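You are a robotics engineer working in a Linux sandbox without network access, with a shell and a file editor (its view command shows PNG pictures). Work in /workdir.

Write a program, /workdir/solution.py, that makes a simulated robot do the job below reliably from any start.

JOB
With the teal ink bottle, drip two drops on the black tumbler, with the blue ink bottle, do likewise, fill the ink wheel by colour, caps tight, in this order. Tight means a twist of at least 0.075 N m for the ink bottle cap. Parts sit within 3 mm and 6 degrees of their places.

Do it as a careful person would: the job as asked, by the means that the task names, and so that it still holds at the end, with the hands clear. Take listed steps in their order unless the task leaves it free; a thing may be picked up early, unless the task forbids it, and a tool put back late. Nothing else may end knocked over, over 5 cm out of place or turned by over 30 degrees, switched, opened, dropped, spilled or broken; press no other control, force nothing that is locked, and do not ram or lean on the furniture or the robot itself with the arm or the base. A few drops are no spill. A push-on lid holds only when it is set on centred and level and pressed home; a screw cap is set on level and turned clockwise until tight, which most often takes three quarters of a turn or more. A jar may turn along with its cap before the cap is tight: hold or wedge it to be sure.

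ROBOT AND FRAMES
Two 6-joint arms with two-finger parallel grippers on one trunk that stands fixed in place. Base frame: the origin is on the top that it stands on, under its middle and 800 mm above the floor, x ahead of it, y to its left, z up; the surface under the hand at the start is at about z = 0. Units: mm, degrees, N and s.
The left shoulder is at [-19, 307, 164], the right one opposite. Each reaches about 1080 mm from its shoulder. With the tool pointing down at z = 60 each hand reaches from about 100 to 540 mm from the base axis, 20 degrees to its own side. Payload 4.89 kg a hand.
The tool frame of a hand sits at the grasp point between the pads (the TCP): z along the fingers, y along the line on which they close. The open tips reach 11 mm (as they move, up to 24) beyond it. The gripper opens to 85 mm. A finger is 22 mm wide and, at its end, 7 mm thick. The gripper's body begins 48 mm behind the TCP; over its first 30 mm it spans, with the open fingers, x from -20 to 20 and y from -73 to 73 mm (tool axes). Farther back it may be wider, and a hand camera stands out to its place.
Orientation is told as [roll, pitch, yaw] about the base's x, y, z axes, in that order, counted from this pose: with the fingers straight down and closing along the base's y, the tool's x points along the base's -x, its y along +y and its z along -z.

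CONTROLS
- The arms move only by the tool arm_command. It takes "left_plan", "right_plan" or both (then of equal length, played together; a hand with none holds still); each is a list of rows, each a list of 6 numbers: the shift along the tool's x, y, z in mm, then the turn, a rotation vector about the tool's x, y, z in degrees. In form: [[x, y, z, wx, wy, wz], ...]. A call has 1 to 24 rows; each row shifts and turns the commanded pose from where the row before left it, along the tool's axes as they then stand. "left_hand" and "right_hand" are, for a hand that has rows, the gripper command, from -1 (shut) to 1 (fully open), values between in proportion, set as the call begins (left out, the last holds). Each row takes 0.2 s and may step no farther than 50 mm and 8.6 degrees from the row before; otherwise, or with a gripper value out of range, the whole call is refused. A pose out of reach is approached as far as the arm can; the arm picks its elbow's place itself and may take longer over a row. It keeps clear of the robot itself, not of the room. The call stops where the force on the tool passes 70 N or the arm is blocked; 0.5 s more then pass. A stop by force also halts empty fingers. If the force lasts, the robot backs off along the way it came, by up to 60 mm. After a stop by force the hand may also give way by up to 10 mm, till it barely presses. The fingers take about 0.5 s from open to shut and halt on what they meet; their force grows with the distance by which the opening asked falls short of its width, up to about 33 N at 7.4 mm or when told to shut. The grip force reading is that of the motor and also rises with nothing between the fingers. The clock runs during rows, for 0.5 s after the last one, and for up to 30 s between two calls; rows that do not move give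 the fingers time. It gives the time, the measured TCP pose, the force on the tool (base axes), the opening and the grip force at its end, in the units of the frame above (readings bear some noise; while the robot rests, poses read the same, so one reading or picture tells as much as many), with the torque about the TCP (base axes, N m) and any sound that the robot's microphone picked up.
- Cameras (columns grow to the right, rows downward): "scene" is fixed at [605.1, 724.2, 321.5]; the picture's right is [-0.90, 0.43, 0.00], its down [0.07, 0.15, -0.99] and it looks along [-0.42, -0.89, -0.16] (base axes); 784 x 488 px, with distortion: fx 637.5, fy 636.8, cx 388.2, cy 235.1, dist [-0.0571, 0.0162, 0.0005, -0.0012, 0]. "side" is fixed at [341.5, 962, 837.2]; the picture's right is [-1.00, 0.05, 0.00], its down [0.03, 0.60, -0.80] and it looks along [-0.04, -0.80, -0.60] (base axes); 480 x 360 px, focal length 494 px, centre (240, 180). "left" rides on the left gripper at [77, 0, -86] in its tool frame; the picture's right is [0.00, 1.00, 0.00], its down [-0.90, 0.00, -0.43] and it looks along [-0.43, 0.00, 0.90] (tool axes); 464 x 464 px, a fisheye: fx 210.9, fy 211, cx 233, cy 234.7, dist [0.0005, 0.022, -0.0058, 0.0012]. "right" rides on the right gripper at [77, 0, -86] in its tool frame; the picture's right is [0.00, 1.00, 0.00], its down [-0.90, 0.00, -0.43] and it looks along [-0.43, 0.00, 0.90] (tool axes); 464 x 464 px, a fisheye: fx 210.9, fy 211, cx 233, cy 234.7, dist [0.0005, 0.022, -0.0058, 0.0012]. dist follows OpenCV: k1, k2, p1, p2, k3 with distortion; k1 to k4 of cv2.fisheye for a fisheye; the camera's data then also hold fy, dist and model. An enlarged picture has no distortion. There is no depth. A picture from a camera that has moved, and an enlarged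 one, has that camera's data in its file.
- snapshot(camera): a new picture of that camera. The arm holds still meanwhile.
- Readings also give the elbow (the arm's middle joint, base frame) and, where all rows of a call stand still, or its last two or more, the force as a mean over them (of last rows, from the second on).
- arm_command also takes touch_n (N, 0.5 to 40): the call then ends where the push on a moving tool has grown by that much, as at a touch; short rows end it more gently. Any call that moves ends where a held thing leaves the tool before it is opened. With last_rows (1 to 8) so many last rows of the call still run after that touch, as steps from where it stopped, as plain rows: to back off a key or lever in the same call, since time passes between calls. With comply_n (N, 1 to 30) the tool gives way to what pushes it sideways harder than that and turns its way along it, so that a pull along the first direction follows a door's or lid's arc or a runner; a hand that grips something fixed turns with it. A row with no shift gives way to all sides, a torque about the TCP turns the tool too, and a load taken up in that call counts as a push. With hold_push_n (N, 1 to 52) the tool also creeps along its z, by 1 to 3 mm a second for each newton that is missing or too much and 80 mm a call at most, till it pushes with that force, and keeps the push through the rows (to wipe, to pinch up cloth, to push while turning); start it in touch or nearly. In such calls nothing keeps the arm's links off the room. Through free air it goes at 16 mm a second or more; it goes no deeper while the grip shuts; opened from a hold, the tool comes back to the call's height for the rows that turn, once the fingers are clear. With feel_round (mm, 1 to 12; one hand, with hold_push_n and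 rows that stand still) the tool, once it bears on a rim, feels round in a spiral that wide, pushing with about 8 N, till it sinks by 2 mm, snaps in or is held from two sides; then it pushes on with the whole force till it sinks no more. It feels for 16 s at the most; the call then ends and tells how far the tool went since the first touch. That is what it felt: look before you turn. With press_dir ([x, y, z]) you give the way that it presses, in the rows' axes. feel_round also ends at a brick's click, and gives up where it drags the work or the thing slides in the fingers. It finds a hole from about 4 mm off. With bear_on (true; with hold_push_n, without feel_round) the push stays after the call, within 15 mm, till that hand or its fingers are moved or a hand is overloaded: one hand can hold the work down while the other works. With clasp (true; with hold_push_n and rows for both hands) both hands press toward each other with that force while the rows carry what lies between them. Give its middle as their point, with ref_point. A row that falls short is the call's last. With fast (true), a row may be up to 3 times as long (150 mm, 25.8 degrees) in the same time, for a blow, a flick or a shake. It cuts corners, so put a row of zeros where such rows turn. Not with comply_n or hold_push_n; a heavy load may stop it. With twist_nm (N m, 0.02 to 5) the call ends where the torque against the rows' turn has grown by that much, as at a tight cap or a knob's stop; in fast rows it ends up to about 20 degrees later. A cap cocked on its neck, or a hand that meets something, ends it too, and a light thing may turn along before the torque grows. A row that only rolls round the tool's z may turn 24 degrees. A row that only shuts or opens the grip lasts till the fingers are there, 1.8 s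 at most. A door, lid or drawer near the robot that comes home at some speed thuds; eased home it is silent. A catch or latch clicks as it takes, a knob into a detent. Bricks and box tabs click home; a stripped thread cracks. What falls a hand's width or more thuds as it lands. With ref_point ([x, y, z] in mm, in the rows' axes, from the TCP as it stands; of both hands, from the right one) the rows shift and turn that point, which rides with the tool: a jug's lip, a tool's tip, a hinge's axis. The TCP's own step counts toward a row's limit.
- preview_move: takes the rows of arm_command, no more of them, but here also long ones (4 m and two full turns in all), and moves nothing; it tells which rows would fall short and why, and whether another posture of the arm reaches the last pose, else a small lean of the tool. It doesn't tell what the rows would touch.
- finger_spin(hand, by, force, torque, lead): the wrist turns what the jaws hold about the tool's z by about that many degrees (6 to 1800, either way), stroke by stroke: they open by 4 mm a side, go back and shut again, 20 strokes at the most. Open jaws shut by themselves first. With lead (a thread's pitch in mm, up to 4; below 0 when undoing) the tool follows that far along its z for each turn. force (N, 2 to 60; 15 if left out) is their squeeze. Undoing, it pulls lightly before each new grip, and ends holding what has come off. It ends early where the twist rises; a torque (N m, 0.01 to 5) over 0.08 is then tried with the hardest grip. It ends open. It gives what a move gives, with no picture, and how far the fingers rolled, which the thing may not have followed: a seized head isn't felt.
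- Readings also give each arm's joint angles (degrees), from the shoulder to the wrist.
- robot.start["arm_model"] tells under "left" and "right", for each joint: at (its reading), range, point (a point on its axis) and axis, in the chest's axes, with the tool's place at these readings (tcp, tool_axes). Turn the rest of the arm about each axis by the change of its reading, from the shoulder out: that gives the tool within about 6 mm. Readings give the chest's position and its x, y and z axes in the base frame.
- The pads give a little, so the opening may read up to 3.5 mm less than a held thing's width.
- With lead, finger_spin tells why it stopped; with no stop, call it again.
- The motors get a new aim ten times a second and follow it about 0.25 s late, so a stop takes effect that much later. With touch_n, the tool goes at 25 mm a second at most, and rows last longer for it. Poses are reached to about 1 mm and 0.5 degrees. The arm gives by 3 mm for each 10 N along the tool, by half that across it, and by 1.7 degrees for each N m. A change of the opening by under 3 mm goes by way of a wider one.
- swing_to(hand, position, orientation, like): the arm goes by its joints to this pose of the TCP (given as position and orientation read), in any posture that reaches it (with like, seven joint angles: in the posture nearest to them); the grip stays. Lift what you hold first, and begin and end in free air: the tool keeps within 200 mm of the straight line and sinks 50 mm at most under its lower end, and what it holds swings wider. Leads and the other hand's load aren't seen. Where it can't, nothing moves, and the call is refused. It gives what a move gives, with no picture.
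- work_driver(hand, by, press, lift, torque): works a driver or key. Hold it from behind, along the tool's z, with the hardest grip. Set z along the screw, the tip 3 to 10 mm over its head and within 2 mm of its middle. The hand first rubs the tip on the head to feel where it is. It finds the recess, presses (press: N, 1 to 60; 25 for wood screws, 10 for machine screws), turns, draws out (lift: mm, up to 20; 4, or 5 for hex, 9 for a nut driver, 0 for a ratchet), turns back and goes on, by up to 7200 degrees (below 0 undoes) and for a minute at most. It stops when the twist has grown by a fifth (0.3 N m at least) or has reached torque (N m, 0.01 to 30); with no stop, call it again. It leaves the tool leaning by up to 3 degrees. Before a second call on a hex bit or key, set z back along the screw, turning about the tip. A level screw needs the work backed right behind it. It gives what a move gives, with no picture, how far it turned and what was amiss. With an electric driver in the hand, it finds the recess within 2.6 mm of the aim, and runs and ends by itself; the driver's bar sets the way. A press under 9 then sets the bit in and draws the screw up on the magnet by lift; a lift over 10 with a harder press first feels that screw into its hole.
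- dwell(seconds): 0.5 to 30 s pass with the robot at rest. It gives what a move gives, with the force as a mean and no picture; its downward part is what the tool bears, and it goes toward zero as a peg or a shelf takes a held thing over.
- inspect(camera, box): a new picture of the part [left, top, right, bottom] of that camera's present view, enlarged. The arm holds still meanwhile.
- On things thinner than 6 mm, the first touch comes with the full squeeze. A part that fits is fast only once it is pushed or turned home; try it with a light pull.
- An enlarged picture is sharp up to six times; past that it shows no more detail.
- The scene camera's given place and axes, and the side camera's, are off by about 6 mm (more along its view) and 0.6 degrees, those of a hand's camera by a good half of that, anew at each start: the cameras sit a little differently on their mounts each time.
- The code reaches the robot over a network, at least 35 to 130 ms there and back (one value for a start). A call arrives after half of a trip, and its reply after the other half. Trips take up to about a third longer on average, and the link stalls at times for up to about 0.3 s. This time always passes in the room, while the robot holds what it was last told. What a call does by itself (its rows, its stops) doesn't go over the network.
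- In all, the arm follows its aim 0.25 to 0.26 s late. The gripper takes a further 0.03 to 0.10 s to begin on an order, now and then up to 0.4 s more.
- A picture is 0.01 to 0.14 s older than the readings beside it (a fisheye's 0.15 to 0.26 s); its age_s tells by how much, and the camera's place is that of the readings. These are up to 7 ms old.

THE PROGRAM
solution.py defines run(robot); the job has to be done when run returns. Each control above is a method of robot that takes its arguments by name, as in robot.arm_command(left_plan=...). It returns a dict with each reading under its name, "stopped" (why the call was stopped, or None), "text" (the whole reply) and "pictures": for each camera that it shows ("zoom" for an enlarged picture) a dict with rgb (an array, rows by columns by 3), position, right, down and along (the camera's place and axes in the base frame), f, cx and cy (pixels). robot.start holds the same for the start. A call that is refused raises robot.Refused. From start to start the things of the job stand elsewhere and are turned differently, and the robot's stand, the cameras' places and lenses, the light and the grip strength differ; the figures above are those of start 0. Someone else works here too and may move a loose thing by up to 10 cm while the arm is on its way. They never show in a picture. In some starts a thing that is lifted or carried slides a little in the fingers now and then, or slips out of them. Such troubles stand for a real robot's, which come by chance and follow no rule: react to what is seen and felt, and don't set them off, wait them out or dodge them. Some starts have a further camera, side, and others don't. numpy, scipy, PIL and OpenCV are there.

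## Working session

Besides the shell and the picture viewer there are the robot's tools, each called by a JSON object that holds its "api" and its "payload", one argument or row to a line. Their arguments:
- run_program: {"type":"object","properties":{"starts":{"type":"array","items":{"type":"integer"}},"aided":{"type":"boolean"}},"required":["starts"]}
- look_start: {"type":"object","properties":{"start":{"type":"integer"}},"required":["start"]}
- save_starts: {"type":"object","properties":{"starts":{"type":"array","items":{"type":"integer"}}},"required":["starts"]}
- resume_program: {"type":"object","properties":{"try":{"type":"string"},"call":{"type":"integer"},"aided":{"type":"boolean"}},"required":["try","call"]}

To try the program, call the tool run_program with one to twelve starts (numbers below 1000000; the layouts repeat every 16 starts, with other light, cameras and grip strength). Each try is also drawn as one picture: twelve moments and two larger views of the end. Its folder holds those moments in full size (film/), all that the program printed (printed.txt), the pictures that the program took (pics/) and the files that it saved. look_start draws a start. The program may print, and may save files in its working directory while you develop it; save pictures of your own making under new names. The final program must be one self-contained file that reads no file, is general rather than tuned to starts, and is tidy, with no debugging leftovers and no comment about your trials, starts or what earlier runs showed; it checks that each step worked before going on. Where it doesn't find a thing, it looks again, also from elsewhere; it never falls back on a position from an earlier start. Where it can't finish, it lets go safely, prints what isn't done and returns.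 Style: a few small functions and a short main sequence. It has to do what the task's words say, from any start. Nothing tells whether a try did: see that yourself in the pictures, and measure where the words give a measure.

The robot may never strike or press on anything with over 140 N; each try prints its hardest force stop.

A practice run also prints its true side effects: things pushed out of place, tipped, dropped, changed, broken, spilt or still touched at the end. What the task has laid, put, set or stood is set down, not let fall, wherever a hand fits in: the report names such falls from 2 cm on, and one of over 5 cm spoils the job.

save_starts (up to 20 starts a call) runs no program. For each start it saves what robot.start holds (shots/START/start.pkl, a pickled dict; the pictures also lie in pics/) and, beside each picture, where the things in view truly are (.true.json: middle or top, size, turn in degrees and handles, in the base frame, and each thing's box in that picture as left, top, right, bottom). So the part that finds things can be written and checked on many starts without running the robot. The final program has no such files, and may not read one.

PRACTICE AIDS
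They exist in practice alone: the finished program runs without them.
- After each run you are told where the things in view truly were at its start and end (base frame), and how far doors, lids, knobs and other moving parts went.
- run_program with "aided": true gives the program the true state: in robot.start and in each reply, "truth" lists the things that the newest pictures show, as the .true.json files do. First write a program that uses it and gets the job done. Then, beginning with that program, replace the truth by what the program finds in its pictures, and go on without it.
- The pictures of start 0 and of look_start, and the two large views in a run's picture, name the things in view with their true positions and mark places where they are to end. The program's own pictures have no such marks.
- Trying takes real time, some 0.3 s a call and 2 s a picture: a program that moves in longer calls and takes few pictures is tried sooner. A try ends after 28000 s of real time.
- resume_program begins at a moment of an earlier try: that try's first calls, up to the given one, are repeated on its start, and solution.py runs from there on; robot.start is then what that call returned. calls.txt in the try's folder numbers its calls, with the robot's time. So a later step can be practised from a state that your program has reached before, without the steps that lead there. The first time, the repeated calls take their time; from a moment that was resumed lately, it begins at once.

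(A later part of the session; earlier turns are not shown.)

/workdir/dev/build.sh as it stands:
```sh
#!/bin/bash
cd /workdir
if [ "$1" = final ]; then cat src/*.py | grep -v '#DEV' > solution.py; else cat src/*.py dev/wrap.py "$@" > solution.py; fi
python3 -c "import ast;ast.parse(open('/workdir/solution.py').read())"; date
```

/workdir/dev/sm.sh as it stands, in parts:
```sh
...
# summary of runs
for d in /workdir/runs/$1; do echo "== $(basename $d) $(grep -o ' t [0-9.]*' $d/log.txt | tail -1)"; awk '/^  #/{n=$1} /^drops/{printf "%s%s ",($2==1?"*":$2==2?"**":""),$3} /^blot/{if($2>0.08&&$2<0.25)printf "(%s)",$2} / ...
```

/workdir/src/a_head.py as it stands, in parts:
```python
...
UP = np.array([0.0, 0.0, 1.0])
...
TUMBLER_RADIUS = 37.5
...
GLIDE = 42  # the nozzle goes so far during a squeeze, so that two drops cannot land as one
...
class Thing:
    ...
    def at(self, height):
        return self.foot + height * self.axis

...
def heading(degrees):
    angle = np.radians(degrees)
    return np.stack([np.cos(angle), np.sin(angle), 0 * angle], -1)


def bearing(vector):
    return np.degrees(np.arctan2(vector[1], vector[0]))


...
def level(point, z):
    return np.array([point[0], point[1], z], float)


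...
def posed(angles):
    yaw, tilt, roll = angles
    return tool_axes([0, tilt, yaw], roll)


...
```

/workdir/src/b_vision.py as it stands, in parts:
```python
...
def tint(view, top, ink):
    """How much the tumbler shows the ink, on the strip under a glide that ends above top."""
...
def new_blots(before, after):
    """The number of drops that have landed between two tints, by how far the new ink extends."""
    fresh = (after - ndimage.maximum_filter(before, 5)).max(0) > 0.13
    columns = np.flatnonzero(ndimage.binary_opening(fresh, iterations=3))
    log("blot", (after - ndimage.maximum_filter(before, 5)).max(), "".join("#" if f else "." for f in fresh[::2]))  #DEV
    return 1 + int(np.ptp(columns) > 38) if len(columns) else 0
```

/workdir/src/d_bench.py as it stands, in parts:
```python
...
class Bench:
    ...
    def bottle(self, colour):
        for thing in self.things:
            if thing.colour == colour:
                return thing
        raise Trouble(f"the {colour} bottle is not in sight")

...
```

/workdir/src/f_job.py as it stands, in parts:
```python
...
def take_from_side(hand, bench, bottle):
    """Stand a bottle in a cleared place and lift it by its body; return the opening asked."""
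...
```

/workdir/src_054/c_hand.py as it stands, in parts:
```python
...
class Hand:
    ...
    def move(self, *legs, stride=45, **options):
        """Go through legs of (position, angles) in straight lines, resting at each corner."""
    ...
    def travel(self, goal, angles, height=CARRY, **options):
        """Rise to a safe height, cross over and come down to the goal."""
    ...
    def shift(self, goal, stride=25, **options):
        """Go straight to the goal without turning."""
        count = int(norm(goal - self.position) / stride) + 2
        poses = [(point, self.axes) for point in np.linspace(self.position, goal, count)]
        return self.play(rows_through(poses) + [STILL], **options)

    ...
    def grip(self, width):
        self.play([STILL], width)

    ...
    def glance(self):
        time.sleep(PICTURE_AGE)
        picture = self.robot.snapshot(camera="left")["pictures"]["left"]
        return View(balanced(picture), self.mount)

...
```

```bash
cd /workdir && for d in runs/0[3-6]*; do if grep -q "left the tool\|slipped" $d/printed.txt 2>/dev/null; then echo "$(basename $d): $( [ -f $d/log.txt ] && grep -B2 '^TROUBLE.*\(left the tool\|slipped\)' $d/log.txt | grep '^  #' | sed -E 's/ F \[[^]]*\] M [-0-9.]*//; s/ q7.*//; s/\] \[[^]]*\]/]/; s/arm_c plan=//; s/ t [0-9.]*//' | tr '\n' ' ' | cut -c1-260)"; fi; done | grep -v "^066"
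```

```text
031_start45:   #235 1 hand=0.0 [ 422.8 -327.6   78.2] w 21.1 g 25.2   #236 6 [ 421.8 -326.6  189.4] w 0.1 g 20.2 
031_start47:   #67 1 hand=26.0 [180.5 -15.5  32.9] w 27.6 g 4.0   #68 8 [181.6 -16.6 169. ] w 25.8 g 0.2 
031_start58:   #99 1 hand=0.0 [ 226.7 -276.1   79.1] w 15.0 g 27.0   #100 6 [ 226.3 -277.8  190.4] w 0.1 g 20.4 
032_start45:   #65 1 hand=26.0 [181.1   8.1  31.6] w 27.4 g 3.0   #66 8 [180.7   7.1 173.5] w 25.9 g 0.0 
032_start58:   #284 1 hand=0.0 [ 161.4 -175.8   27. ] w 21.3 g 27.9   #285 8 [ 162.2 -174.4  189.9] w 0.0 g 22.0   #322 1 hand=0.0 [ 179.5 -254.9   26.5] w 21.8 g 27.8   #323 8 [ 177.1 -252.7  192.3] w 0.0 g 21.7 
032_start67:   #278 8 [ 161.7 -241.3  190.4] w 21.3 g 21.9   #279 8 [ 451.4 -264.6  200.8] w 0.2 g 15.9 
035_start53:   #99 6 [ 225.3 -153.5  189.6] w 15.0 g 43.1   #100 17 [135.8  60.7 101.8] w 0.0 g 35.0   #238 1 hand=34.0 [141.4  59.1  32.3] w 33.5 g 0.0   #239 1 hand=26.3 [141.4  59.1  32.3] w 27.4 g 3.2   #314 1 hand=26.0 [139.2  61.8  31.1] w 37.1 g 3.0   #315 8 [139.2 
039_start63:   #118 1 hand=0.0 [ 176.  -298.4   81. ] w 14.7 g 19.9   #119 6 [ 175.  -298.1  186.9] w 0.0 g 16.0 
039_start67:   #67 1 hand=26.0 [184.6  -0.1  33. ] w 27.3 g 3.2   #68 8 [184.2  -0.9 169.6] w 25.4 g 0.0 
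039_start76:   #288 1 hand=0.0 [186.8  23.2  27. ] w 27.8 g 41.5   #289 8 [185.8  23.9 188.5] w 0.0 g 29.7 
041_start68:   #70 1 hand=34.0 [182.5   0.4  32.7] w 34.0 g 0.0   #71 1 hand=26.3 [182.6   0.4  32.7] w 27.5 g 2.1 
041_start83:   #67 18 touch_n=5 [187.2  -3.1  32.5] w 46.5 g 0.0   #68 1 hand=26.0 [187.4  -3.2  32.6] w 27.5 g 3.7 
050_start76: 
052_start101: 
052_start99: 
057_start166: 
061_start211: 
```

```bash
cd /workdir && for d in runs/050_start76 runs/052_start101 runs/052_start99 runs/057_start166 runs/061_start211; do echo $d; cat $d/printed.txt | cut -c1-120; done; for d in runs/04[1-9]_* runs/05[1-9]_* runs/060*; do [ -f $d/log.txt ] && grep -q "^drops" $d/log.txt && echo "$(basename $d) $(awk '/^  #/{for(i=1;i<=NF;i++){if($i=="g")g=$(i+1); if($i~/^hand=/)h=substr($i,6)}} /^drops/{printf "%s%s:%s ",($2==1?"*":$2==2?"**":""),h,g}' $d/log.txt)"; done | cut -c1-260 | tail -22; for d in runs/058* runs/059* runs/060* runs/062* runs/063* runs/064*; do echo $d; cat $d/printed.txt | cut -c1-330 | head -24; done
```

```text
runs/050_start76
Traceback (most recent call last):
  File "solution.py", line 1103, in run
    hand.shift(low + 20 * UP)
    ~~~~~~~~~~^^^^^^^^^^^^^^^
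  File "solution.py", line 548, in shift
    return self.play(rows_through(poses) + [STILL], **options)
           ~~~~~~~~~^^^^^^^^^^^^^^^^^^^^^^^^^^^^^^^^^^^^^^^^^^
  File "solution.py", line 505, in play
    raise Trouble(stop)
<run_path>.Trouble: stopped in row 2 (left hand): the held thing left the tool; the commanded pose is now the measured o
runs/052_start101
Trouble: stopped in row 9 (left hand): the held thing left the tool; the commanded pose is now the measured one
Done.
runs/052_start99
Trouble: stopped in row 9 (left hand): the held thing left the tool; the commanded pose is now the measured one
Trouble: stopped in row 8 (left hand): the held thing left the tool; the commanded pose is now the measured one
Done.
runs/057_start166
Trouble: stopped in row 6 (left hand): the held thing left the tool; the commanded pose is now the measured one
Not done: just 2 drops of teal ink
runs/061_start211
Trouble: stopped in row 8 (left hand): the held thing left the tool; the commanded pose is now the measured one
Trouble: the blue bottle is not in sight
Trouble: the blue bottle is not in sight
Trouble: the blue bottle is not in sight
Trouble: the blue bottle is not in sight
Trouble: the blue bottle is not in sight
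Trouble: the blue bottle is not in sight
Trouble: the blue bottle is not in sight
Trouble: the blue bottle is not in sight
Trouble: a thing is not where it was
Not done: just 2 drops of blue ink, seating the red bottle, seating the orange bottle, seating the yellow bottle, seatin
049_start61 25.7:3.3 *25.4:8.3 25.1:7.6 24.8:8.1 24.5:7.9 *24.2:11.8 25.7:4.2 25.4:7.3 25.1:7.4 24.8:7.3 24.5:6.8 *24.2:11.8 23.9:12.1 23.6:12.3 23.3:12.2 *23.0:16.7 
049_start65 25.7:3.2 25.4:7.4 25.1:6.4 24.8:6.9 24.5:7.3 *24.2:11.4 23.9:11.2 *23.6:16.1 25.7:4.7 25.4:6.0 25.1:5.2 *24.8:11.3 24.5:11.4 24.2:11.2 23.9:11.8 *23.6:15.9 
049_start71 26.0:4.2 25.7:6.6 25.4:7.3 25.1:6.6 24.8:6.4 *24.5:11.3 24.2:11.6 *23.9:15.2 26.0:3.2 25.7:6.5 25.4:6.0 25.1:6.5 24.8:7.3 *24.5:11.1 24.2:10.8 *23.9:15.4 
049_start76 25.7:5.3 25.4:7.8 25.1:8.1 *24.8:12.2 24.5:12.2 24.2:11.1 23.9:11.4 **23.6:19.6 25.5:5.0 *25.2:10.9 24.9:11.3 24.6:11.5 24.3:10.9 *24.0:16.0 
049_start83 25.2:5.6 *24.9:11.0 24.6:11.2 24.3:11.6 24.0:11.5 *23.7:16.7 25.7:5.5 25.4:7.4 25.1:8.0 *24.8:11.5 24.5:12.6 24.2:11.8 23.9:12.0 *23.6:17.1 
049_start92 25.7:2.7 25.4:3.0 25.1:2.8 24.8:5.1 24.5:5.1 24.2:5.9 23.9:5.9 *23.6:8.2 23.3:8.0 23.0:9.8 22.7:9.5 22.4:9.9 22.1:9.7 21.8:11.8 21.5:11.4 21.2:11.2 20.9:12.0 *20.6:15.9 25.7:3.1 25.4:2.9 25.1:2.8 24.8:5.0 24.5:5.5 24.2:5.5 23.9:5.5 *23.6:7.5 23.3:7
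055_start107 25.6:4.6 25.2:4.7 24.8:5.0 24.4:8.5 24.0:8.5 23.6:8.5 *23.2:12.0 *22.8:15.1 25.6:4.1 25.2:5.6 24.8:6.2 *24.4:9.3 24.0:8.9 23.6:8.1 23.2:12.4 22.8:12.1 22.4:12.3 *22.0:15.6 
055_start109 25.6:3.2 25.2:3.0 24.8:2.9 24.4:5.7 24.0:6.4 23.6:6.0 *23.2:7.9 22.8:10.5 22.4:10.4 22.0:9.7 21.6:12.3 21.2:12.2 20.8:12.0 20.4:12.0 20.0:12.5 19.6:12.6 *19.2:16.2 25.6:3.6 25.2:3.9 24.8:3.2 24.4:5.5 24.0:5.6 23.6:6.2 *23.2:7.7 22.8:10.2 22.4:10.4
runs/058_start76
0.05 25.90:3.1 25.85:7.9 25.00:11.3 24.15:15.5 23.20:20.1 22.35:24.8
0.1 26.00:4.3 25.60:7.3 24.70:11.1 23.80:15.8 23.40:20.2 22.40:24.2
0.15 26.00:5.1 25.10:10.6 24.20:15.9 23.30:20.6 22.40:24.8
0.05 26.00:2.9 25.95:5.0 25.60:7.3 24.75:11.6 23.80:15.9 23.40:20.1 22.55:24.1
0.1 26.00:4.8 25.20:11.0 23.90:12.6 23.80:16.0 23.40:20.4 22.40:24.8
0.15 26.30:3.6 25.85:6.9 24.95:11.6 24.05:15.9 23.00:20.4 22.55:24.6
0.05 26.30:4.6 25.45:10.7 24.15:15.8 23.20:20.3 22.35:24.9
0.1 26.30:4.9 25.40:10.2 24.10:15.9 23.20:19.8 22.30:24.3
0.15 26.30:4.6 25.40:7.3 24.95:11.3 24.05:15.8 23.00:19.8 22.55:24.6
0.05 26.00:5.3 25.20:11.1 24.35:16.0 23.40:20.8 22.55:24.6
0.1 26.00:5.0 25.60:9.1 24.70:12.0 23.80:16.2 23.40:19.7 22.40:24.2
0.15 26.00:3.5 25.55:6.5 25.40:7.9 25.10:11.8 24.20:15.9 23.30:20.7 22.40:24.5
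12 stopped in row 2 (left hand): the held thing left 
0.1 26.00:4.4 25.60:7.8 24.70:12.3 23.80:15.3 23.40:20.1 22.40:24.8
0.15 26.30:3.9 25.85:7.2 24.95:11.3 24.05:16.3 23.45:19.9 22.55:24.8
0.05 26.00:4.7 25.60:7.4 24.75:11.7 23.80:16.0 23.40:20.6 22.55:25.1
0.1 26.00:5.5 25.60:7.4 24.70:11.7 23.80:16.3 23.40:20.7 22.40:24.5
0.15 26.30:4.2 25.85:6.6 24.95:12.1 24.05:15.4 23.00:20.9 22.55:24.4
time_s: 899.3
left_position: [183.7, -1.9, 31.6]
left_orientation: [-0.5, 70.4, -20.0]
left_force: [-0.1, 0.3, 0.0]
left_mean force: [0.1, -0.16, 0.51]
left_moment: [0.0, 0.01, -0.03]
runs/059_start76
25.7:8(0.3) 25.6:7 25.5:8 25.4:8 25.3:11 25.2:11(0.3) 25.1:10(0.3) 25.0:11 24.9:10(0.3) 24.8:11(0.3) 24.7:10(0.3) 24.6:12(0.3) 24.5:13(0.3) 24.4:14 24.3:14(0.3) 24.2:15 24.1:14 24.0:19 23.9:18(0.3) 23.8:18 23.7:18 23.6:17(0.3) 23.5:18(0.3) 23.4:21(0.3) 23.3:22 23.2:22 23.1:22 23.0:22 22.9:21(0.3) 22.8:22 22.7:25(0.3) 22.6:26(0.3
25.7:10(0.3) 25.6:11 25.5:10(0.3) 25.4:10(0.3) 25.3:11 25.2:10(0.3) 25.1:10(0.3) 25.0:10(0.3) 24.9:11 24.8:14(0.3) 24.7:14(0.3) 24.6:15 24.5:15(0.3) 24.4:14(0.3) 24.3:14(0.3) 24.2:18(0.3) 24.1:18(0.3) 24.0:18(0.3) 23.9:18(0.3) 23.8:18(0.3) 23.7:18(0.3) 23.6:22(0.3) 23.5:22(0.3) 23.4:22(0.3) 23.3:22(0.3) 23.2:22(0.3) 23.1:26(0.3)
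25.7:11(0.6) 25.6:11(0.6) 25.5:11(0.6) 25.4:11(0.6) 25.3:15(0.6) 25.2:14(0.6) 25.1:14(0.6) 25.0:14(0.3) 24.9:14(0.6) 24.8:14(0.3) 24.7:16(0.6) 24.6:16(0.3) 24.5:16(0.3) 24.4:16(0.6) 24.3:14(0.3) 24.2:14(0.3) 24.1:16(0.3) 24.0:19(0.3) 23.9:20(0.3) 23.8:21(0.3) 23.7:20(0.3) 23.6:20(0.3) 23.5:20(0.3) 23.4:21(0.3) 23.3:20(0.3) 23.2:
runs/060_start76
25.9:3 11 10 12 16 16 20 | 26.0:5 7 11 12 16 16 20 | 25.9:4 8 8 11 16 16 20 | 26.0:5 8 11 11 16 16 21 | 26.0:4 7 12 12 16 16 20 | 25.8:5 6 11 12 16 21 | 26.3:3 9 9 12 16 16 20 | 26.0:3 6 12 12 16 16 20 | 25.9:5 9 8 12 16 16 20 | 26.3:4 8 9 12 16 16 21 | 26.0:5 7 12 12 16 16 21 | 26.3:4 9 8 12 16 16 21 | 26.0:5 7 12 12 16 16 21 |
runs/062_start205
base 4.1 w 27.5 [336.9 122.8 239.4]
26.0 F 3.5 n 0 | 25.5 F 8.1 n 0 | 25.0 F 7.9 n 0 | 24.5 F 11.7 n 1 | 24.0 F 11.7 n 0 | 23.5 F 17.6 n 2 | 23.0 F 17.7 n 0 | 22.5 F 17.7 n 0 | 22.0 F 17.7 n 0 | 21.5 F 24.2 n 1 | 
runs/063_start209
base 4.2 w 28.1 [337.5 125.3 237.9]
26.0 F 4.3 n 0 | 25.5 F 8.2 n 0 | 25.0 F 7.8 n 0 | 24.5 F 8.7 n 0 | 24.0 F 14.4 n 2 | 23.5 F 14.4 n 0 | 23.0 F 17.7 n 0 | 22.5 F 17.4 n 0 | 22.0 F 17.4 n 0 | 21.5 F 22.9 n 2 | 
runs/064_start205
base 3.7 w 27.5 [336.9 122.8 239.4]
0 [] 25.5 F 4.0 -> 7.6 n 0
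1 [] 24.5 F 8.4 -> 11.7 n 1
2 [26] 24.5 F 4.3 -> 12.6 n 1
3 [26] 24.5 F 4.4 -> 12.4 n 2
4 [26] 24.5 F 4.3 -> 10.9 n 1
5 [25.5] 24.5 F 7.0 -> 11.5 n 0
6 [25.5] 24.5 F 6.7 -> 11.3 n 1
7 [26] 25.5 F 4.3 -> 8.4 n 0
8 [26] 25.5 F 4.0 -> 8.3 n 1
9 [26] 25.5 F 4.3 -> 8.3 n 1
10 [26] 25.5 F 4.1 -> 7.9 n 0
```

```bash
cd /workdir && cat > dev/x16.py <<'EOF'
ATTEMPTS = 1
PAIRS = []
def hold_gently(hand):
    opening = 25
    while True:
        hand.grip(opening)
        if hand.squeeze > 13: break
        opening -= 0.5
    for high in opening - np.array([0, 0.25, 0.5]):
        line = ''
        for depth in np.arange(0.5, 3.1, 0.25):
            cyc = []
            for _ in range(3):
                hand.grip(high + depth); a = hand.squeeze; hand.grip(high); cyc.append((a, hand.squeeze))
            line += ' | %g: ' % depth + ' '.join('%.0f/%.0f' % c for c in cyc)
            d = [b - a for a, b in cyc]
            if 3.7 < min(d) and max(d) < 6.5: PAIRS.append((high + depth, high))
            if min(d) > 6.5: break
        print(high, line)
    hand.grip(PAIRS[-1][0]); hand.grip(PAIRS[-1][1])
    return 0
def work(hand, bench):
    ink = 'teal'
    take_from_side(hand, bench, bench.bottle(ink)); low, high = PAIRS[-1]
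    near, far = bench.tumbler
    yaw = bearing(far - near) - 90
    upright, over = (yaw, 70, 0), (yaw, 70, 168)
    line = '%g %g: ' % (low, high)
    for place in range(4):
        top = near + (73 + GLIDE * place) * heading(yaw + 90) + TUMBLER_RADIUS * UP
        goal = top + level(19 * heading(yaw), 60) - posed(over) @ hand.held.at(hand.held.length)
        if not hand.angles[2]:
            hand.travel(goal + 30 * UP, upright)
        hand.move((goal, over), (goal, over), stride=20)
        end, before = hand.position, tint(hand.glance(), top, ink)
        line += '[%.2f] ' % before.max()
        for stroke in range(6):
            hand.shift(end - GLIDE * heading(hand.angles[0] + 90), width=low)
            eased = hand.squeeze
            hand.shift(end, stride=GLIDE / 2.5, width=high)
            count = new_blots(before, tint(hand.glance(), top, ink))
            line += '*' * count + f"{eased:.1f}/{hand.squeeze:.1f} "
            if count: break
        else: break
    print(line)
    hand.move((hand.position + 30 * UP, upright))
def undone(bench): return []
EOF
dev/build.sh dev/x16.py
```

```text
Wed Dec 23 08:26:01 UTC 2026
```

{"api": "run_program", "payload": {
  "starts": [109,201,205,206]
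}}

```text
start 109: the program ran to its end; ended at 401 s after 326 calls; force stops 0; side effects: ink teal is still touched; picture: runs/067_start109/film.png
truly, at the start (base frame, mm): teal ink bottle middle [208.0, -203.0, 43.0], turned -69.0 degrees; black tumbler middle [350.0, 135.0, 96.0], turned 0.0 degrees; blue ink bottle middle [245.0, -273.0, 43.0], turned 71.0 degrees; red ink bottle middle [285.0, -165.0, 43.0], turned 113.0 degrees; orange ink bottle middle [264.0, -219.0, 43.0], turned -79.0 degrees; yellow ink bottle middle [294.0, -274.0, 43.0], turned -92.0 degrees; green ink bottle middle [422.0, -329.0, 43.0], turned 163.0 degrees; purple ink bottle middle [217.0, -331.0, 43.0], turned -67.0 degrees; pink ink bottle middle [176.0, -394.0, 43.0], turned 95.0 degrees; white ink bottle middle [194.0, -87.0, 43.0], turned -57.0 degrees; ink bottle cap middle [158.0, -179.0, 17.0], turned -87.0 degrees; ink bottle cap middle [162.0, -233.0, 17.0], turned -90.0 degrees; alcohol spray bottle trigger middle [649.0, -550.0, 180.0], turned to -0.0 degrees (shut 0.0, open 20.0); white tumbler middle [675.0, -439.0, 285.0], turned -90.0 degrees; pink foam arm middle [675.0, -435.0, 175.0], turned -90.0 degrees; lid middle [535.0, -180.0, 83.0], turned -65.0 degrees
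truly, at the end (base frame, mm): teal ink bottle middle [331.0, 209.0, 279.0], turned -49.0 degrees; black tumbler middle [350.0, 134.0, 96.0], turned 3.0 degrees; blue ink bottle middle [245.0, -273.0, 43.0], turned 71.0 degrees; red ink bottle middle [285.0, -165.0, 43.0], turned 113.0 degrees; orange ink bottle middle [264.0, -219.0, 43.0], turned -79.0 degrees; yellow ink bottle middle [294.0, -274.0, 43.0], turned -92.0 degrees; green ink bottle middle [422.0, -329.0, 43.0], turned 163.0 degrees; purple ink bottle middle [217.0, -331.0, 43.0], turned -67.0 degrees; pink ink bottle middle [176.0, -394.0, 43.0], turned 95.0 degrees; white ink bottle middle [126.0, 76.0, 43.0], turned -147.0 degrees; ink bottle cap middle [158.0, -179.0, 17.0], turned -87.0 degrees; ink bottle cap middle [162.0, -233.0, 17.0], turned -90.0 degrees; turner arm middle [350.0, 245.0, 96.0], turned 2.0 degrees; drive socket middle [350.0, 403.0, 96.0], turned to 6124.6 degrees (shut 0.0, open 360.0); turner switch middle [351.0, 454.0, 141.0], turned to 12.0 degrees (shut -12.0, open 12.0); cup turner middle [350.0, 333.0, 69.0], turned -90.0 degrees
truly, parts that move: alcohol spray bottle trigger turns from 0 (shut) to 20 (open) degrees: -0 at the start, -0 to -0 on the way, -0 at the end; drive socket turns from 0 (shut) to 360 (open) degrees: 353.2 at the start, 353.2 to 6124.6 on the way, 6124.6 at the end; dial turns from 0 (shut) to 355 (open) degrees: 0 at the start, 0 to 0 on the way, 0 at the end; turner switch turns from -12 (shut) to 12 (open) degrees: 12 at the start, 12 to 12 on the way, 12 at the end
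19.5  | 0.5: 16/16 16/16 17/16 | 0.75: 12/16 12/16 13/16 | 1: 13/16 12/16 13/16 | 1.25: 12/17 13/16 13/16 | 1.5: 12/16 13/16 13/17 | 1.75: 13/16 12/16 13/16 | 2: 13/16 12/16 12/16 | 2.25: 11/17 10/16 11/16 | 2.5: 10/16 10/16 11/15 | 2.75: 11/16 10/16 11/16 | 3: 10/16 10/16 11/16
19.25  | 0.5: 16/16 17/16 17/16 | 0.75: 16/16 16/16 16/16 | 1: 12/16 13/16 12/16 | 1.25: 13/16 13/16 13/16 | 1.5: 13/17 12/16 13/17 | 1.75: 13/17 13/16 13/16 | 2: 13/16 13/16 12/16 | 2.25: 13/16 13/16 12/17 | 2.5: 10/16 11/16 12/16 | 2.75: 10/16 11/16 10/16 | 3: 11/16 11/17 11/16
19.0  | 0.5: 16/17 16/16 17/17 | 0.75: 16/16 16/16 16/16 | 1: 16/16 16/16 16/17 | 1.25: 13/16 13/16 13/16 | 1.5: 13/16 13/17 13/16 | 1.75: 13/16 13/17 13/16 | 2: 13/16 13/16 12/16 | 2.25: 13/16 13/16 13/17 | 2.5: 13/17 12/16 13/16 | 2.75: 11/16 10/17 11/16 | 3: 11/16 11/16 11/16
22 19: [0.08] 10.5/16.1 *10.7/16.0 [0.09] 11.0/15.9 *10.9/17.0 [0.11] *10.4/16.0 [0.11] 11.0/15.9 *10.7/16.2 
Done.

start 201: the program crashed; ended at 220 s after 167 calls; force stops 0; side effects: ink teal is still touched; picture: runs/067_start201/film.png
truly, at the start (base frame, mm): teal ink bottle middle [211.0, -204.0, 43.0], turned -61.0 degrees; black tumbler middle [350.0, 135.0, 96.0], turned 0.0 degrees; blue ink bottle middle [215.0, -275.0, 43.0], turned -69.0 degrees; red ink bottle middle [297.0, -177.0, 43.0], turned -90.0 degrees; orange ink bottle middle [276.0, -232.0, 43.0], turned -65.0 degrees; yellow ink bottle middle [277.0, -287.0, 43.0], turned -32.0 degrees; green ink bottle middle [361.0, -341.0, 43.0], turned -106.0 degrees; purple ink bottle middle [179.0, -327.0, 43.0], turned 2.0 degrees; pink ink bottle middle [244.0, -352.0, 43.0], turned 79.0 degrees; white ink bottle middle [240.0, -142.0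, 43.0], turned -88.0 degrees; ink bottle cap middle [159.0, -187.0, 17.0], turned -80.0 degrees; ink bottle cap middle [166.0, -252.0, 17.0], turned -89.0 degrees; lid middle [535.0, -180.0, 83.0], turned -65.0 degrees; dial middle [550.0, -120.0, 48.0], turned to 0.0 degrees (shut 0.0, open 355.0); lid middle [535.0, -255.0, 83.0], turned -92.0 degrees; glitter jar middle [535.0, -180.0, 43.0], turned -65.0 degrees
truly, at the end (base frame, mm): teal ink bottle middle [181.0, 0.0, 43.0], turned -151.0 degrees; black tumbler middle [350.0, 134.0, 96.0], turned -180.0 degrees; blue ink bottle middle [215.0, -275.0, 43.0], turned -69.0 degrees; red ink bottle middle [297.0, -177.0, 43.0], turned -90.0 degrees; orange ink bottle middle [276.0, -232.0, 43.0], turned -65.0 degrees; yellow ink bottle middle [277.0, -287.0, 43.0], turned -32.0 degrees; green ink bottle middle [361.0, -341.0, 43.0], turned -106.0 degrees; purple ink bottle middle [179.0, -327.0, 43.0], turned 2.0 degrees; pink ink bottle middle [244.0, -352.0, 43.0], turned 79.0 degrees; white ink bottle middle [240.0, -142.0, 43.0], turned -88.0 degrees; ink bottle cap middle [159.0, -187.0, 17.0], turned -80.0 degrees; ink bottle cap middle [166.0, -252.0, 17.0], turned -89.0 degrees; ink bottle cap middle [240.0, -142.0, 73.0], turned -88.0 degrees; parchment sheet middle [365.0, 89.0, 1.0], its own corners [[202.0, 272.0, 0.0], [224.0, -112.0, 5.0], [529.0, -94.0, 5.0], [506.0, 290.0, 0.0]], 100% lying open; ink bottle cap middle [297.0, -177.0, 73.0], turned -90.0 degrees; turner arm middle [350.0, 245.0, 96.0], turned -180.0 degrees
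truly, parts that move: dial turns from 0 (shut) to 355 (open) degrees: 0 at the start, 0 to 0 on the way, 0 at the end; drive socket turns from 0 (shut) to 360 (open) degrees: 361.1 at the start, 361.1 to 631.4 on the way, 631.4 at the end
23.5  | 0.5: 14/13 14/14 13/13 | 0.75: 14/13 13/14 14/14 | 1: 13/14 14/14 13/13 | 1.25: 9/16 11/16 10/16 | 1.5: 9/16 10/16 9/16 | 1.75: 6/15 6/16 6/16
23.25  | 0.5: 16/16 16/15 15/16 | 0.75: 15/15 15/16 15/15 | 1: 14/17 14/17 14/17 | 1.25: 9/16 10/17 9/16 | 1.5: 10/16 10/16 10/16
23.0  | 0.5: 16/16 17/16 16/16 | 0.75: 17/16 16/16 16/16 | 1: 16/16 16/16 16/17 | 1.25: 13/17 14/17 14/17 | 1.5: 10/20 11/21 10/21
Traceback (most recent call last):
  File "solution.py", line 1068, in run
    work(hand, bench)
    ~~~~^^^^^^^^^^^^^
  File "solution.py", line 1124, in work
    take_from_side(hand, bench, bench.bottle(ink)); low, high = PAIRS[-1]
    ~~~~~~~~~~~~~~^^^^^^^^^^^^^^^^^^^^^^^^^^^^^^^^
  File "solution.py", line 937, in take_from_side
    opening = hold_gently(hand)
  File "solution.py", line 1120, in hold_gently
    hand.grip(PAIRS[-1][0]); hand.grip(PAIRS[-1][1])
              ~~~~~^^^^
IndexError: list index out of range

start 205: the program ran to its end; ended at 254 s after 178 calls; force stops 0; side effects: ink teal is still touched; picture: runs/067_start205/film.png
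truly, at the start (base frame, mm): teal ink bottle middle [208.0, -203.0, 43.0], turned -69.0 degrees; black tumbler middle [350.0, 135.0, 96.0], turned 0.0 degrees; blue ink bottle middle [245.0, -273.0, 43.0], turned 71.0 degrees; red ink bottle middle [285.0, -165.0, 43.0], turned 113.0 degrees; orange ink bottle middle [264.0, -219.0, 43.0], turned -79.0 degrees; yellow ink bottle middle [294.0, -274.0, 43.0], turned -92.0 degrees; green ink bottle middle [422.0, -329.0, 43.0], turned 163.0 degrees; purple ink bottle middle [217.0, -331.0, 43.0], turned -67.0 degrees; pink ink bottle middle [176.0, -394.0, 43.0], turned 95.0 degrees; white ink bottle middle [194.0, -87.0, 43.0], turned -57.0 degrees; ink bottle cap middle [158.0, -179.0, 17.0], turned -87.0 degrees; ink bottle cap middle [162.0, -233.0, 17.0], turned -90.0 degrees; lid middle [535.0, -180.0, 83.0], turned -65.0 degrees; dial middle [550.0, -120.0, 48.0], turned to 0.0 degrees (shut 0.0, open 355.0); kitchen timer middle [550.0, -120.0, 17.0], turned -90.0 degrees; ink bottle cap middle [299.0, -397.0, 73.0], turned -106.0 degrees
truly, at the end (base frame, mm): teal ink bottle middle [331.0, 212.0, 283.0], turned -131.0 degrees; black tumbler middle [350.0, 134.0, 96.0], turned 180.0 degrees; blue ink bottle middle [245.0, -273.0, 43.0], turned 71.0 degrees; red ink bottle middle [285.0, -165.0, 43.0], turned 113.0 degrees; orange ink bottle middle [264.0, -219.0, 43.0], turned -79.0 degrees; yellow ink bottle middle [294.0, -274.0, 43.0], turned -92.0 degrees; green ink bottle middle [422.0, -329.0, 43.0], turned 163.0 degrees; purple ink bottle middle [217.0, -331.0, 43.0], turned -67.0 degrees; pink ink bottle middle [176.0, -394.0, 43.0], turned 95.0 degrees; white ink bottle middle [194.0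, -87.0, 43.0], turned -57.0 degrees; ink bottle cap middle [158.0, -179.0, 17.0], turned -87.0 degrees; ink bottle cap middle [162.0, -233.0, 17.0], turned -90.0 degrees; turner arm middle [350.0, 245.0, 96.0], turned 180.0 degrees; drive socket middle [350.0, 403.0, 96.0], turned to 3942.2 degrees (shut 0.0, open 360.0); turner switch middle [351.0, 454.0, 141.0], turned to 12.0 degrees (shut -12.0, open 12.0); cup turner middle [350.0, 333.0, 69.0], turned -90.0 degrees
truly, parts that move: dial turns from 0 (shut) to 355 (open) degrees: 0 at the start, 0 to 0 on the way, 0 at the end; drive socket turns from 0 (shut) to 360 (open) degrees: 359.8 at the start, 359.8 to 3942.2 on the way, 3942.2 at the end; turner switch turns from -12 (shut) to 12 (open) degrees: 12 at the start, 12 to 12 on the way, 12 at the end
24.0  | 0.5: 13/12 12/12 12/12 | 0.75: 13/12 13/12 12/13 | 1: 10/15 10/15 10/15 | 1.25: 7/14 7/14 7/14
23.75  | 0.5: 14/14 14/14 14/14 | 0.75: 12/15 12/15 13/15 | 1: 10/15 10/15 9/14 | 1.25: 10/14 10/15 10/15 | 1.5: 7/18 7/17 7/17
23.5  | 0.5: 17/17 18/17 17/17 | 0.75: 12/18 13/18 13/18 | 1: 13/17 13/18 13/18 | 1.25: 10/18 10/18 10/18
24.5 23.5: [0.06] *10.1/17.2 [0.07] 12.0/18.0 *10.5/17.6 [0.07] *12.9/18.4 [0.10] *10.1/17.2 
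Done.

start 206: the program crashed; ended at 201 s after 149 calls; force stops 0; side effects: ink teal is still touched; picture: runs/067_start206/film.png
truly, at the start (base frame, mm): teal ink bottle middle [216.0, -198.0, 43.0], turned -72.0 degrees; black tumbler middle [350.0, 135.0, 96.0], turned 0.0 degrees; blue ink bottle middle [213.0, -272.0, 43.0], turned -67.0 degrees; red ink bottle middle [290.0, -178.0, 43.0], turned -104.0 degrees; orange ink bottle middle [384.0, -341.0, 43.0], turned -95.0 degrees; yellow ink bottle middle [293.0, -271.0, 43.0], turned -122.0 degrees; green ink bottle middle [272.0, -333.0, 43.0], turned 30.0 degrees; purple ink bottle middle [216.0, -327.0, 43.0], turned 5.0 degrees; pink ink bottle middle [221.0, -404.0, 43.0], turned 8.0 degrees; white ink bottle middle [215.0, -146.0, 43.0], turned -102.0 degrees; ink bottle cap middle [167.0, -171.0, 17.0], turned -91.0 degrees; ink bottle cap middle [163.0, -250.0, 17.0], turned -86.0 degrees; white tumbler middle [675.0, -439.0, 285.0], turned -90.0 degrees; pink foam arm middle [675.0, -435.0, 175.0], turned -90.0 degrees; alcohol spray bottle trigger middle [649.0, -550.0, 180.0], turned to -0.0 degrees (shut 0.0, open 20.0); green foam arm middle [675.0, -326.0, 175.0], turned -90.0 degrees
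truly, at the end (base frame, mm): teal ink bottle middle [182.0, 1.0, 43.0], turned -161.0 degrees; black tumbler middle [350.0, 134.0, 96.0], turned 180.0 degrees; blue ink bottle middle [213.0, -272.0, 43.0], turned -67.0 degrees; red ink bottle middle [290.0, -178.0, 43.0], turned -104.0 degrees; orange ink bottle middle [384.0, -341.0, 43.0], turned -95.0 degrees; yellow ink bottle middle [293.0, -271.0, 43.0], turned -122.0 degrees; green ink bottle middle [272.0, -333.0, 43.0], turned 30.0 degrees; purple ink bottle middle [216.0, -327.0, 43.0], turned 5.0 degrees; pink ink bottle middle [221.0, -404.0, 43.0], turned 8.0 degrees; white ink bottle middle [215.0, -146.0, 43.0], turned -102.0 degrees; ink bottle cap middle [167.0, -171.0, 17.0], turned -91.0 degrees; ink bottle cap middle [163.0, -250.0, 17.0], turned -86.0 degrees; ink bottle cap middle [215.0, -146.0, 73.0], turned -102.0 degrees; parchment sheet middle [365.0, 89.0, 1.0], its own corners [[202.0, 272.0, 0.0], [224.0, -112.0, 5.0], [529.0, -94.0, 5.0], [506.0, 290.0, 0.0]], 100% lying open; ink bottle cap middle [290.0, -178.0, 73.0], turned -104.0 degrees; turner arm middle [350.0, 245.0, 96.0], turned 180.0 degrees
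truly, parts that move: alcohol spray bottle trigger turns from 0 (shut) to 20 (open) degrees: -0 at the start, -0 to -0 on the way, -0 at the end; drive socket turns from 0 (shut) to 360 (open) degrees: 365.2 at the start, 365.2 to 628.3 on the way, 628.3 at the end; dial turns from 0 (shut) to 355 (open) degrees: 0 at the start, 0 to 0 on the way, 0 at the end
24.0  | 0.5: 16/16 16/15 16/15 | 0.75: 12/16 12/15 12/15 | 1: 12/15 12/16 12/15 | 1.25: 9/18 10/18 9/18
23.75  | 0.5: 18/18 18/18 19/19 | 0.75: 12/19 13/18 13/19 | 1: 12/19 14/19 12/18 | 1.25: 10/19 10/18 9/18
23.5  | 0.5: 19/18 18/18 19/18 | 0.75: 16/19 16/20 16/19 | 1: 13/19 13/19 12/19 | 1.25: 12/19 12/19 13/19 | 1.5: 9/22 10/22 10/22
Traceback (most recent call last):
  File "solution.py", line 1068, in run
    work(hand, bench)
    ~~~~^^^^^^^^^^^^^
  File "solution.py", line 1124, in work
    take_from_side(hand, bench, bench.bottle(ink)); low, high = PAIRS[-1]
    ~~~~~~~~~~~~~~^^^^^^^^^^^^^^^^^^^^^^^^^^^^^^^^
  File "solution.py", line 937, in take_from_side
    opening = hold_gently(hand)
  File "solution.py", line 1120, in hold_gently
    hand.grip(PAIRS[-1][0]); hand.grip(PAIRS[-1][1])
              ~~~~~^^^^
IndexError: list index out of range
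```

```bash
cd /workdir; python3 dev/t49.py '067_*'
```

```text
runs/067_start109 17 17 [3, 3, 2, 3]Traceback (most recent call last):
  File "/workdir/dev/t49.py", line 25, in <module>
    out.append(np.vstack(ims)); print(d,len(files),len(snaps),[len(g) for g in groups])
               ~~~~~~~~~^^^^^
    return _nx.concatenate(arrs, 0, dtype=dtype, casting=casting)
           ~~~~~~~~~~~~~~~^^^^^^^^^^^^^^^^^^^^^^^^^^^^^^^^^^^^^^^
ValueError: need at least one array to concatenate
```

```bash
cd /workdir && python3 dev/t49.py '067_start109' '067_start205'; nproc; uptime; for d in runs/067_* runs/066_start205 runs/065_start205; do stat -c '%y %n' $d/log.txt $d/film.png $d/calls.txt; done
```

```text
runs/067_start109 17 17 [3, 3, 2, 3]
runs/067_start205 15 15 [2, 3, 2, 2]
2
 08:45:20 up 19:16,  0 users,  load average: 0.00, 0.02, 0.10
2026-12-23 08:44:04.752367811 +0000 runs/067_start109/log.txt
1970-01-01 00:00:00.000000000 +0000 runs/067_start109/film.png
1970-01-01 00:00:00.000000000 +0000 runs/067_start109/calls.txt
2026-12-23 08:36:28.672783101 +0000 runs/067_start201/log.txt
1970-01-01 00:00:00.000000000 +0000 runs/067_start201/film.png
1970-01-01 00:00:00.000000000 +0000 runs/067_start201/calls.txt
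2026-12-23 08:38:07.115711432 +0000 runs/067_start205/log.txt
1970-01-01 00:00:00.000000000 +0000 runs/067_start205/film.png
1970-01-01 00:00:00.000000000 +0000 runs/067_start205/calls.txt
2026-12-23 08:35:22.320267308 +0000 runs/067_start206/log.txt
1970-01-01 00:00:00.000000000 +0000 runs/067_start206/film.png
1970-01-01 00:00:00.000000000 +0000 runs/067_start206/calls.txt
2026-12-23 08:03:09.702083407 +0000 runs/066_start205/log.txt
1970-01-01 00:00:00.000000000 +0000 runs/066_start205/film.png
1970-01-01 00:00:00.000000000 +0000 runs/066_start205/calls.txt
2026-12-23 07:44:45.681114770 +0000 runs/065_start205/log.txt
1970-01-01 00:00:00.000000000 +0000 runs/065_start205/film.png
1970-01-01 00:00:00.000000000 +0000 runs/065_start205/calls.txt
```

View /workdir/view/a.png

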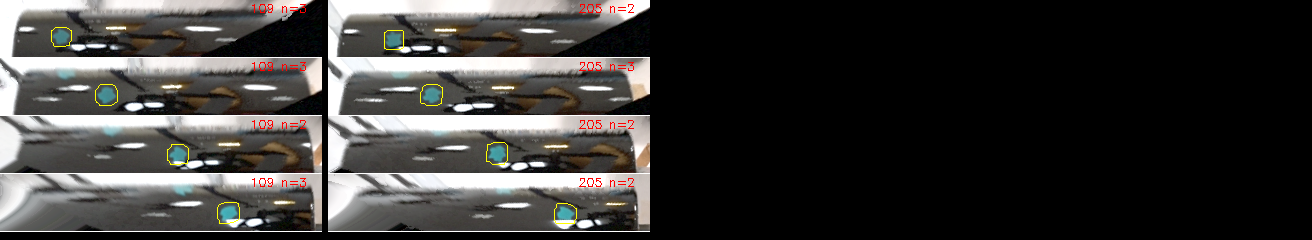

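```bash
cd /workdir && ls runs/067_start205/film runs/067_start205/pics | tr '\n' ' '; python3 - <<'EOF'
import cv2,glob,numpy as np
ims=[]
for d in ('109','205'):
    fs=sorted(glob.glob(f'runs/067_start{d}/pics/*left.png'))
    a=[cv2.imread(fs[7]),cv2.imread(fs[-1])]
    f=sorted(glob.glob(f'runs/067_start{d}/film/*'))
    b=cv2.imread(f[-1]); b=cv2.resize(b,(int(b.shape[1]*464/b.shape[0]),464))
    ims.append(np.hstack(a+[b]))
w=min(i.shape[1] for i in ims)
cv2.imwrite('view/a.png',np.vstack([i[:,:w] for i in ims]))
EOF
```

```text
runs/067_start205/film: 00_0s.png 01_20s.png 02_33s.png 03_69s.png 04_86s.png 05_103s.png 06_116s.png 07_141s.png 08_167s.png 09_195s.png 10_223s.png 11_254s.png  runs/067_start205/pics: 000_left.json 000_left.png 000_right.json 000_right.png 000_scene.json 000_scene.png 000_side.json 000_side.png 008_left.json 008_left.png 010_left.json 010_left.png 013_left.json 013_left.png 017_left.json 017_left.png 019_left.json 019_left.png 022_left.json 022_left.png 025_zoom.json 025_zoom.png 027_zoom.json 027_zoom.png 030_zoom.json 030_zoom.png 032_zoom.json 032_zoom.png 035_zoom.json 035_zoom.png 037_zoom.json 037_zoom.png 039_zoom.json 039_zoom.png 042_zoom.json 042_zoom.png 044_zoom.json 044_zoom.png 047_zoom.json 047_zoom.png 049_zoom.json 049_zoom.png 052_zoom.json 052_zoom.png 054_zoom.json 054_zoom.png 056_zoom.json 056_zoom.png 059_zoom.json 059_zoom.png 061_zoom.json 061_zoom.png 063_zoom.json 063_zoom.png 079_zoom.json 079_zoom.png 182_left.json 182_left.png 185_left.json 185_left.png 187_left.json 187_left.png 190_left.json 190_left.png 194_left.json 194_left.png 196_left.json 196_left.png 199_left.json 199_left.png 201_left.json 201_left.png 204_left.json 204_left.png 
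```

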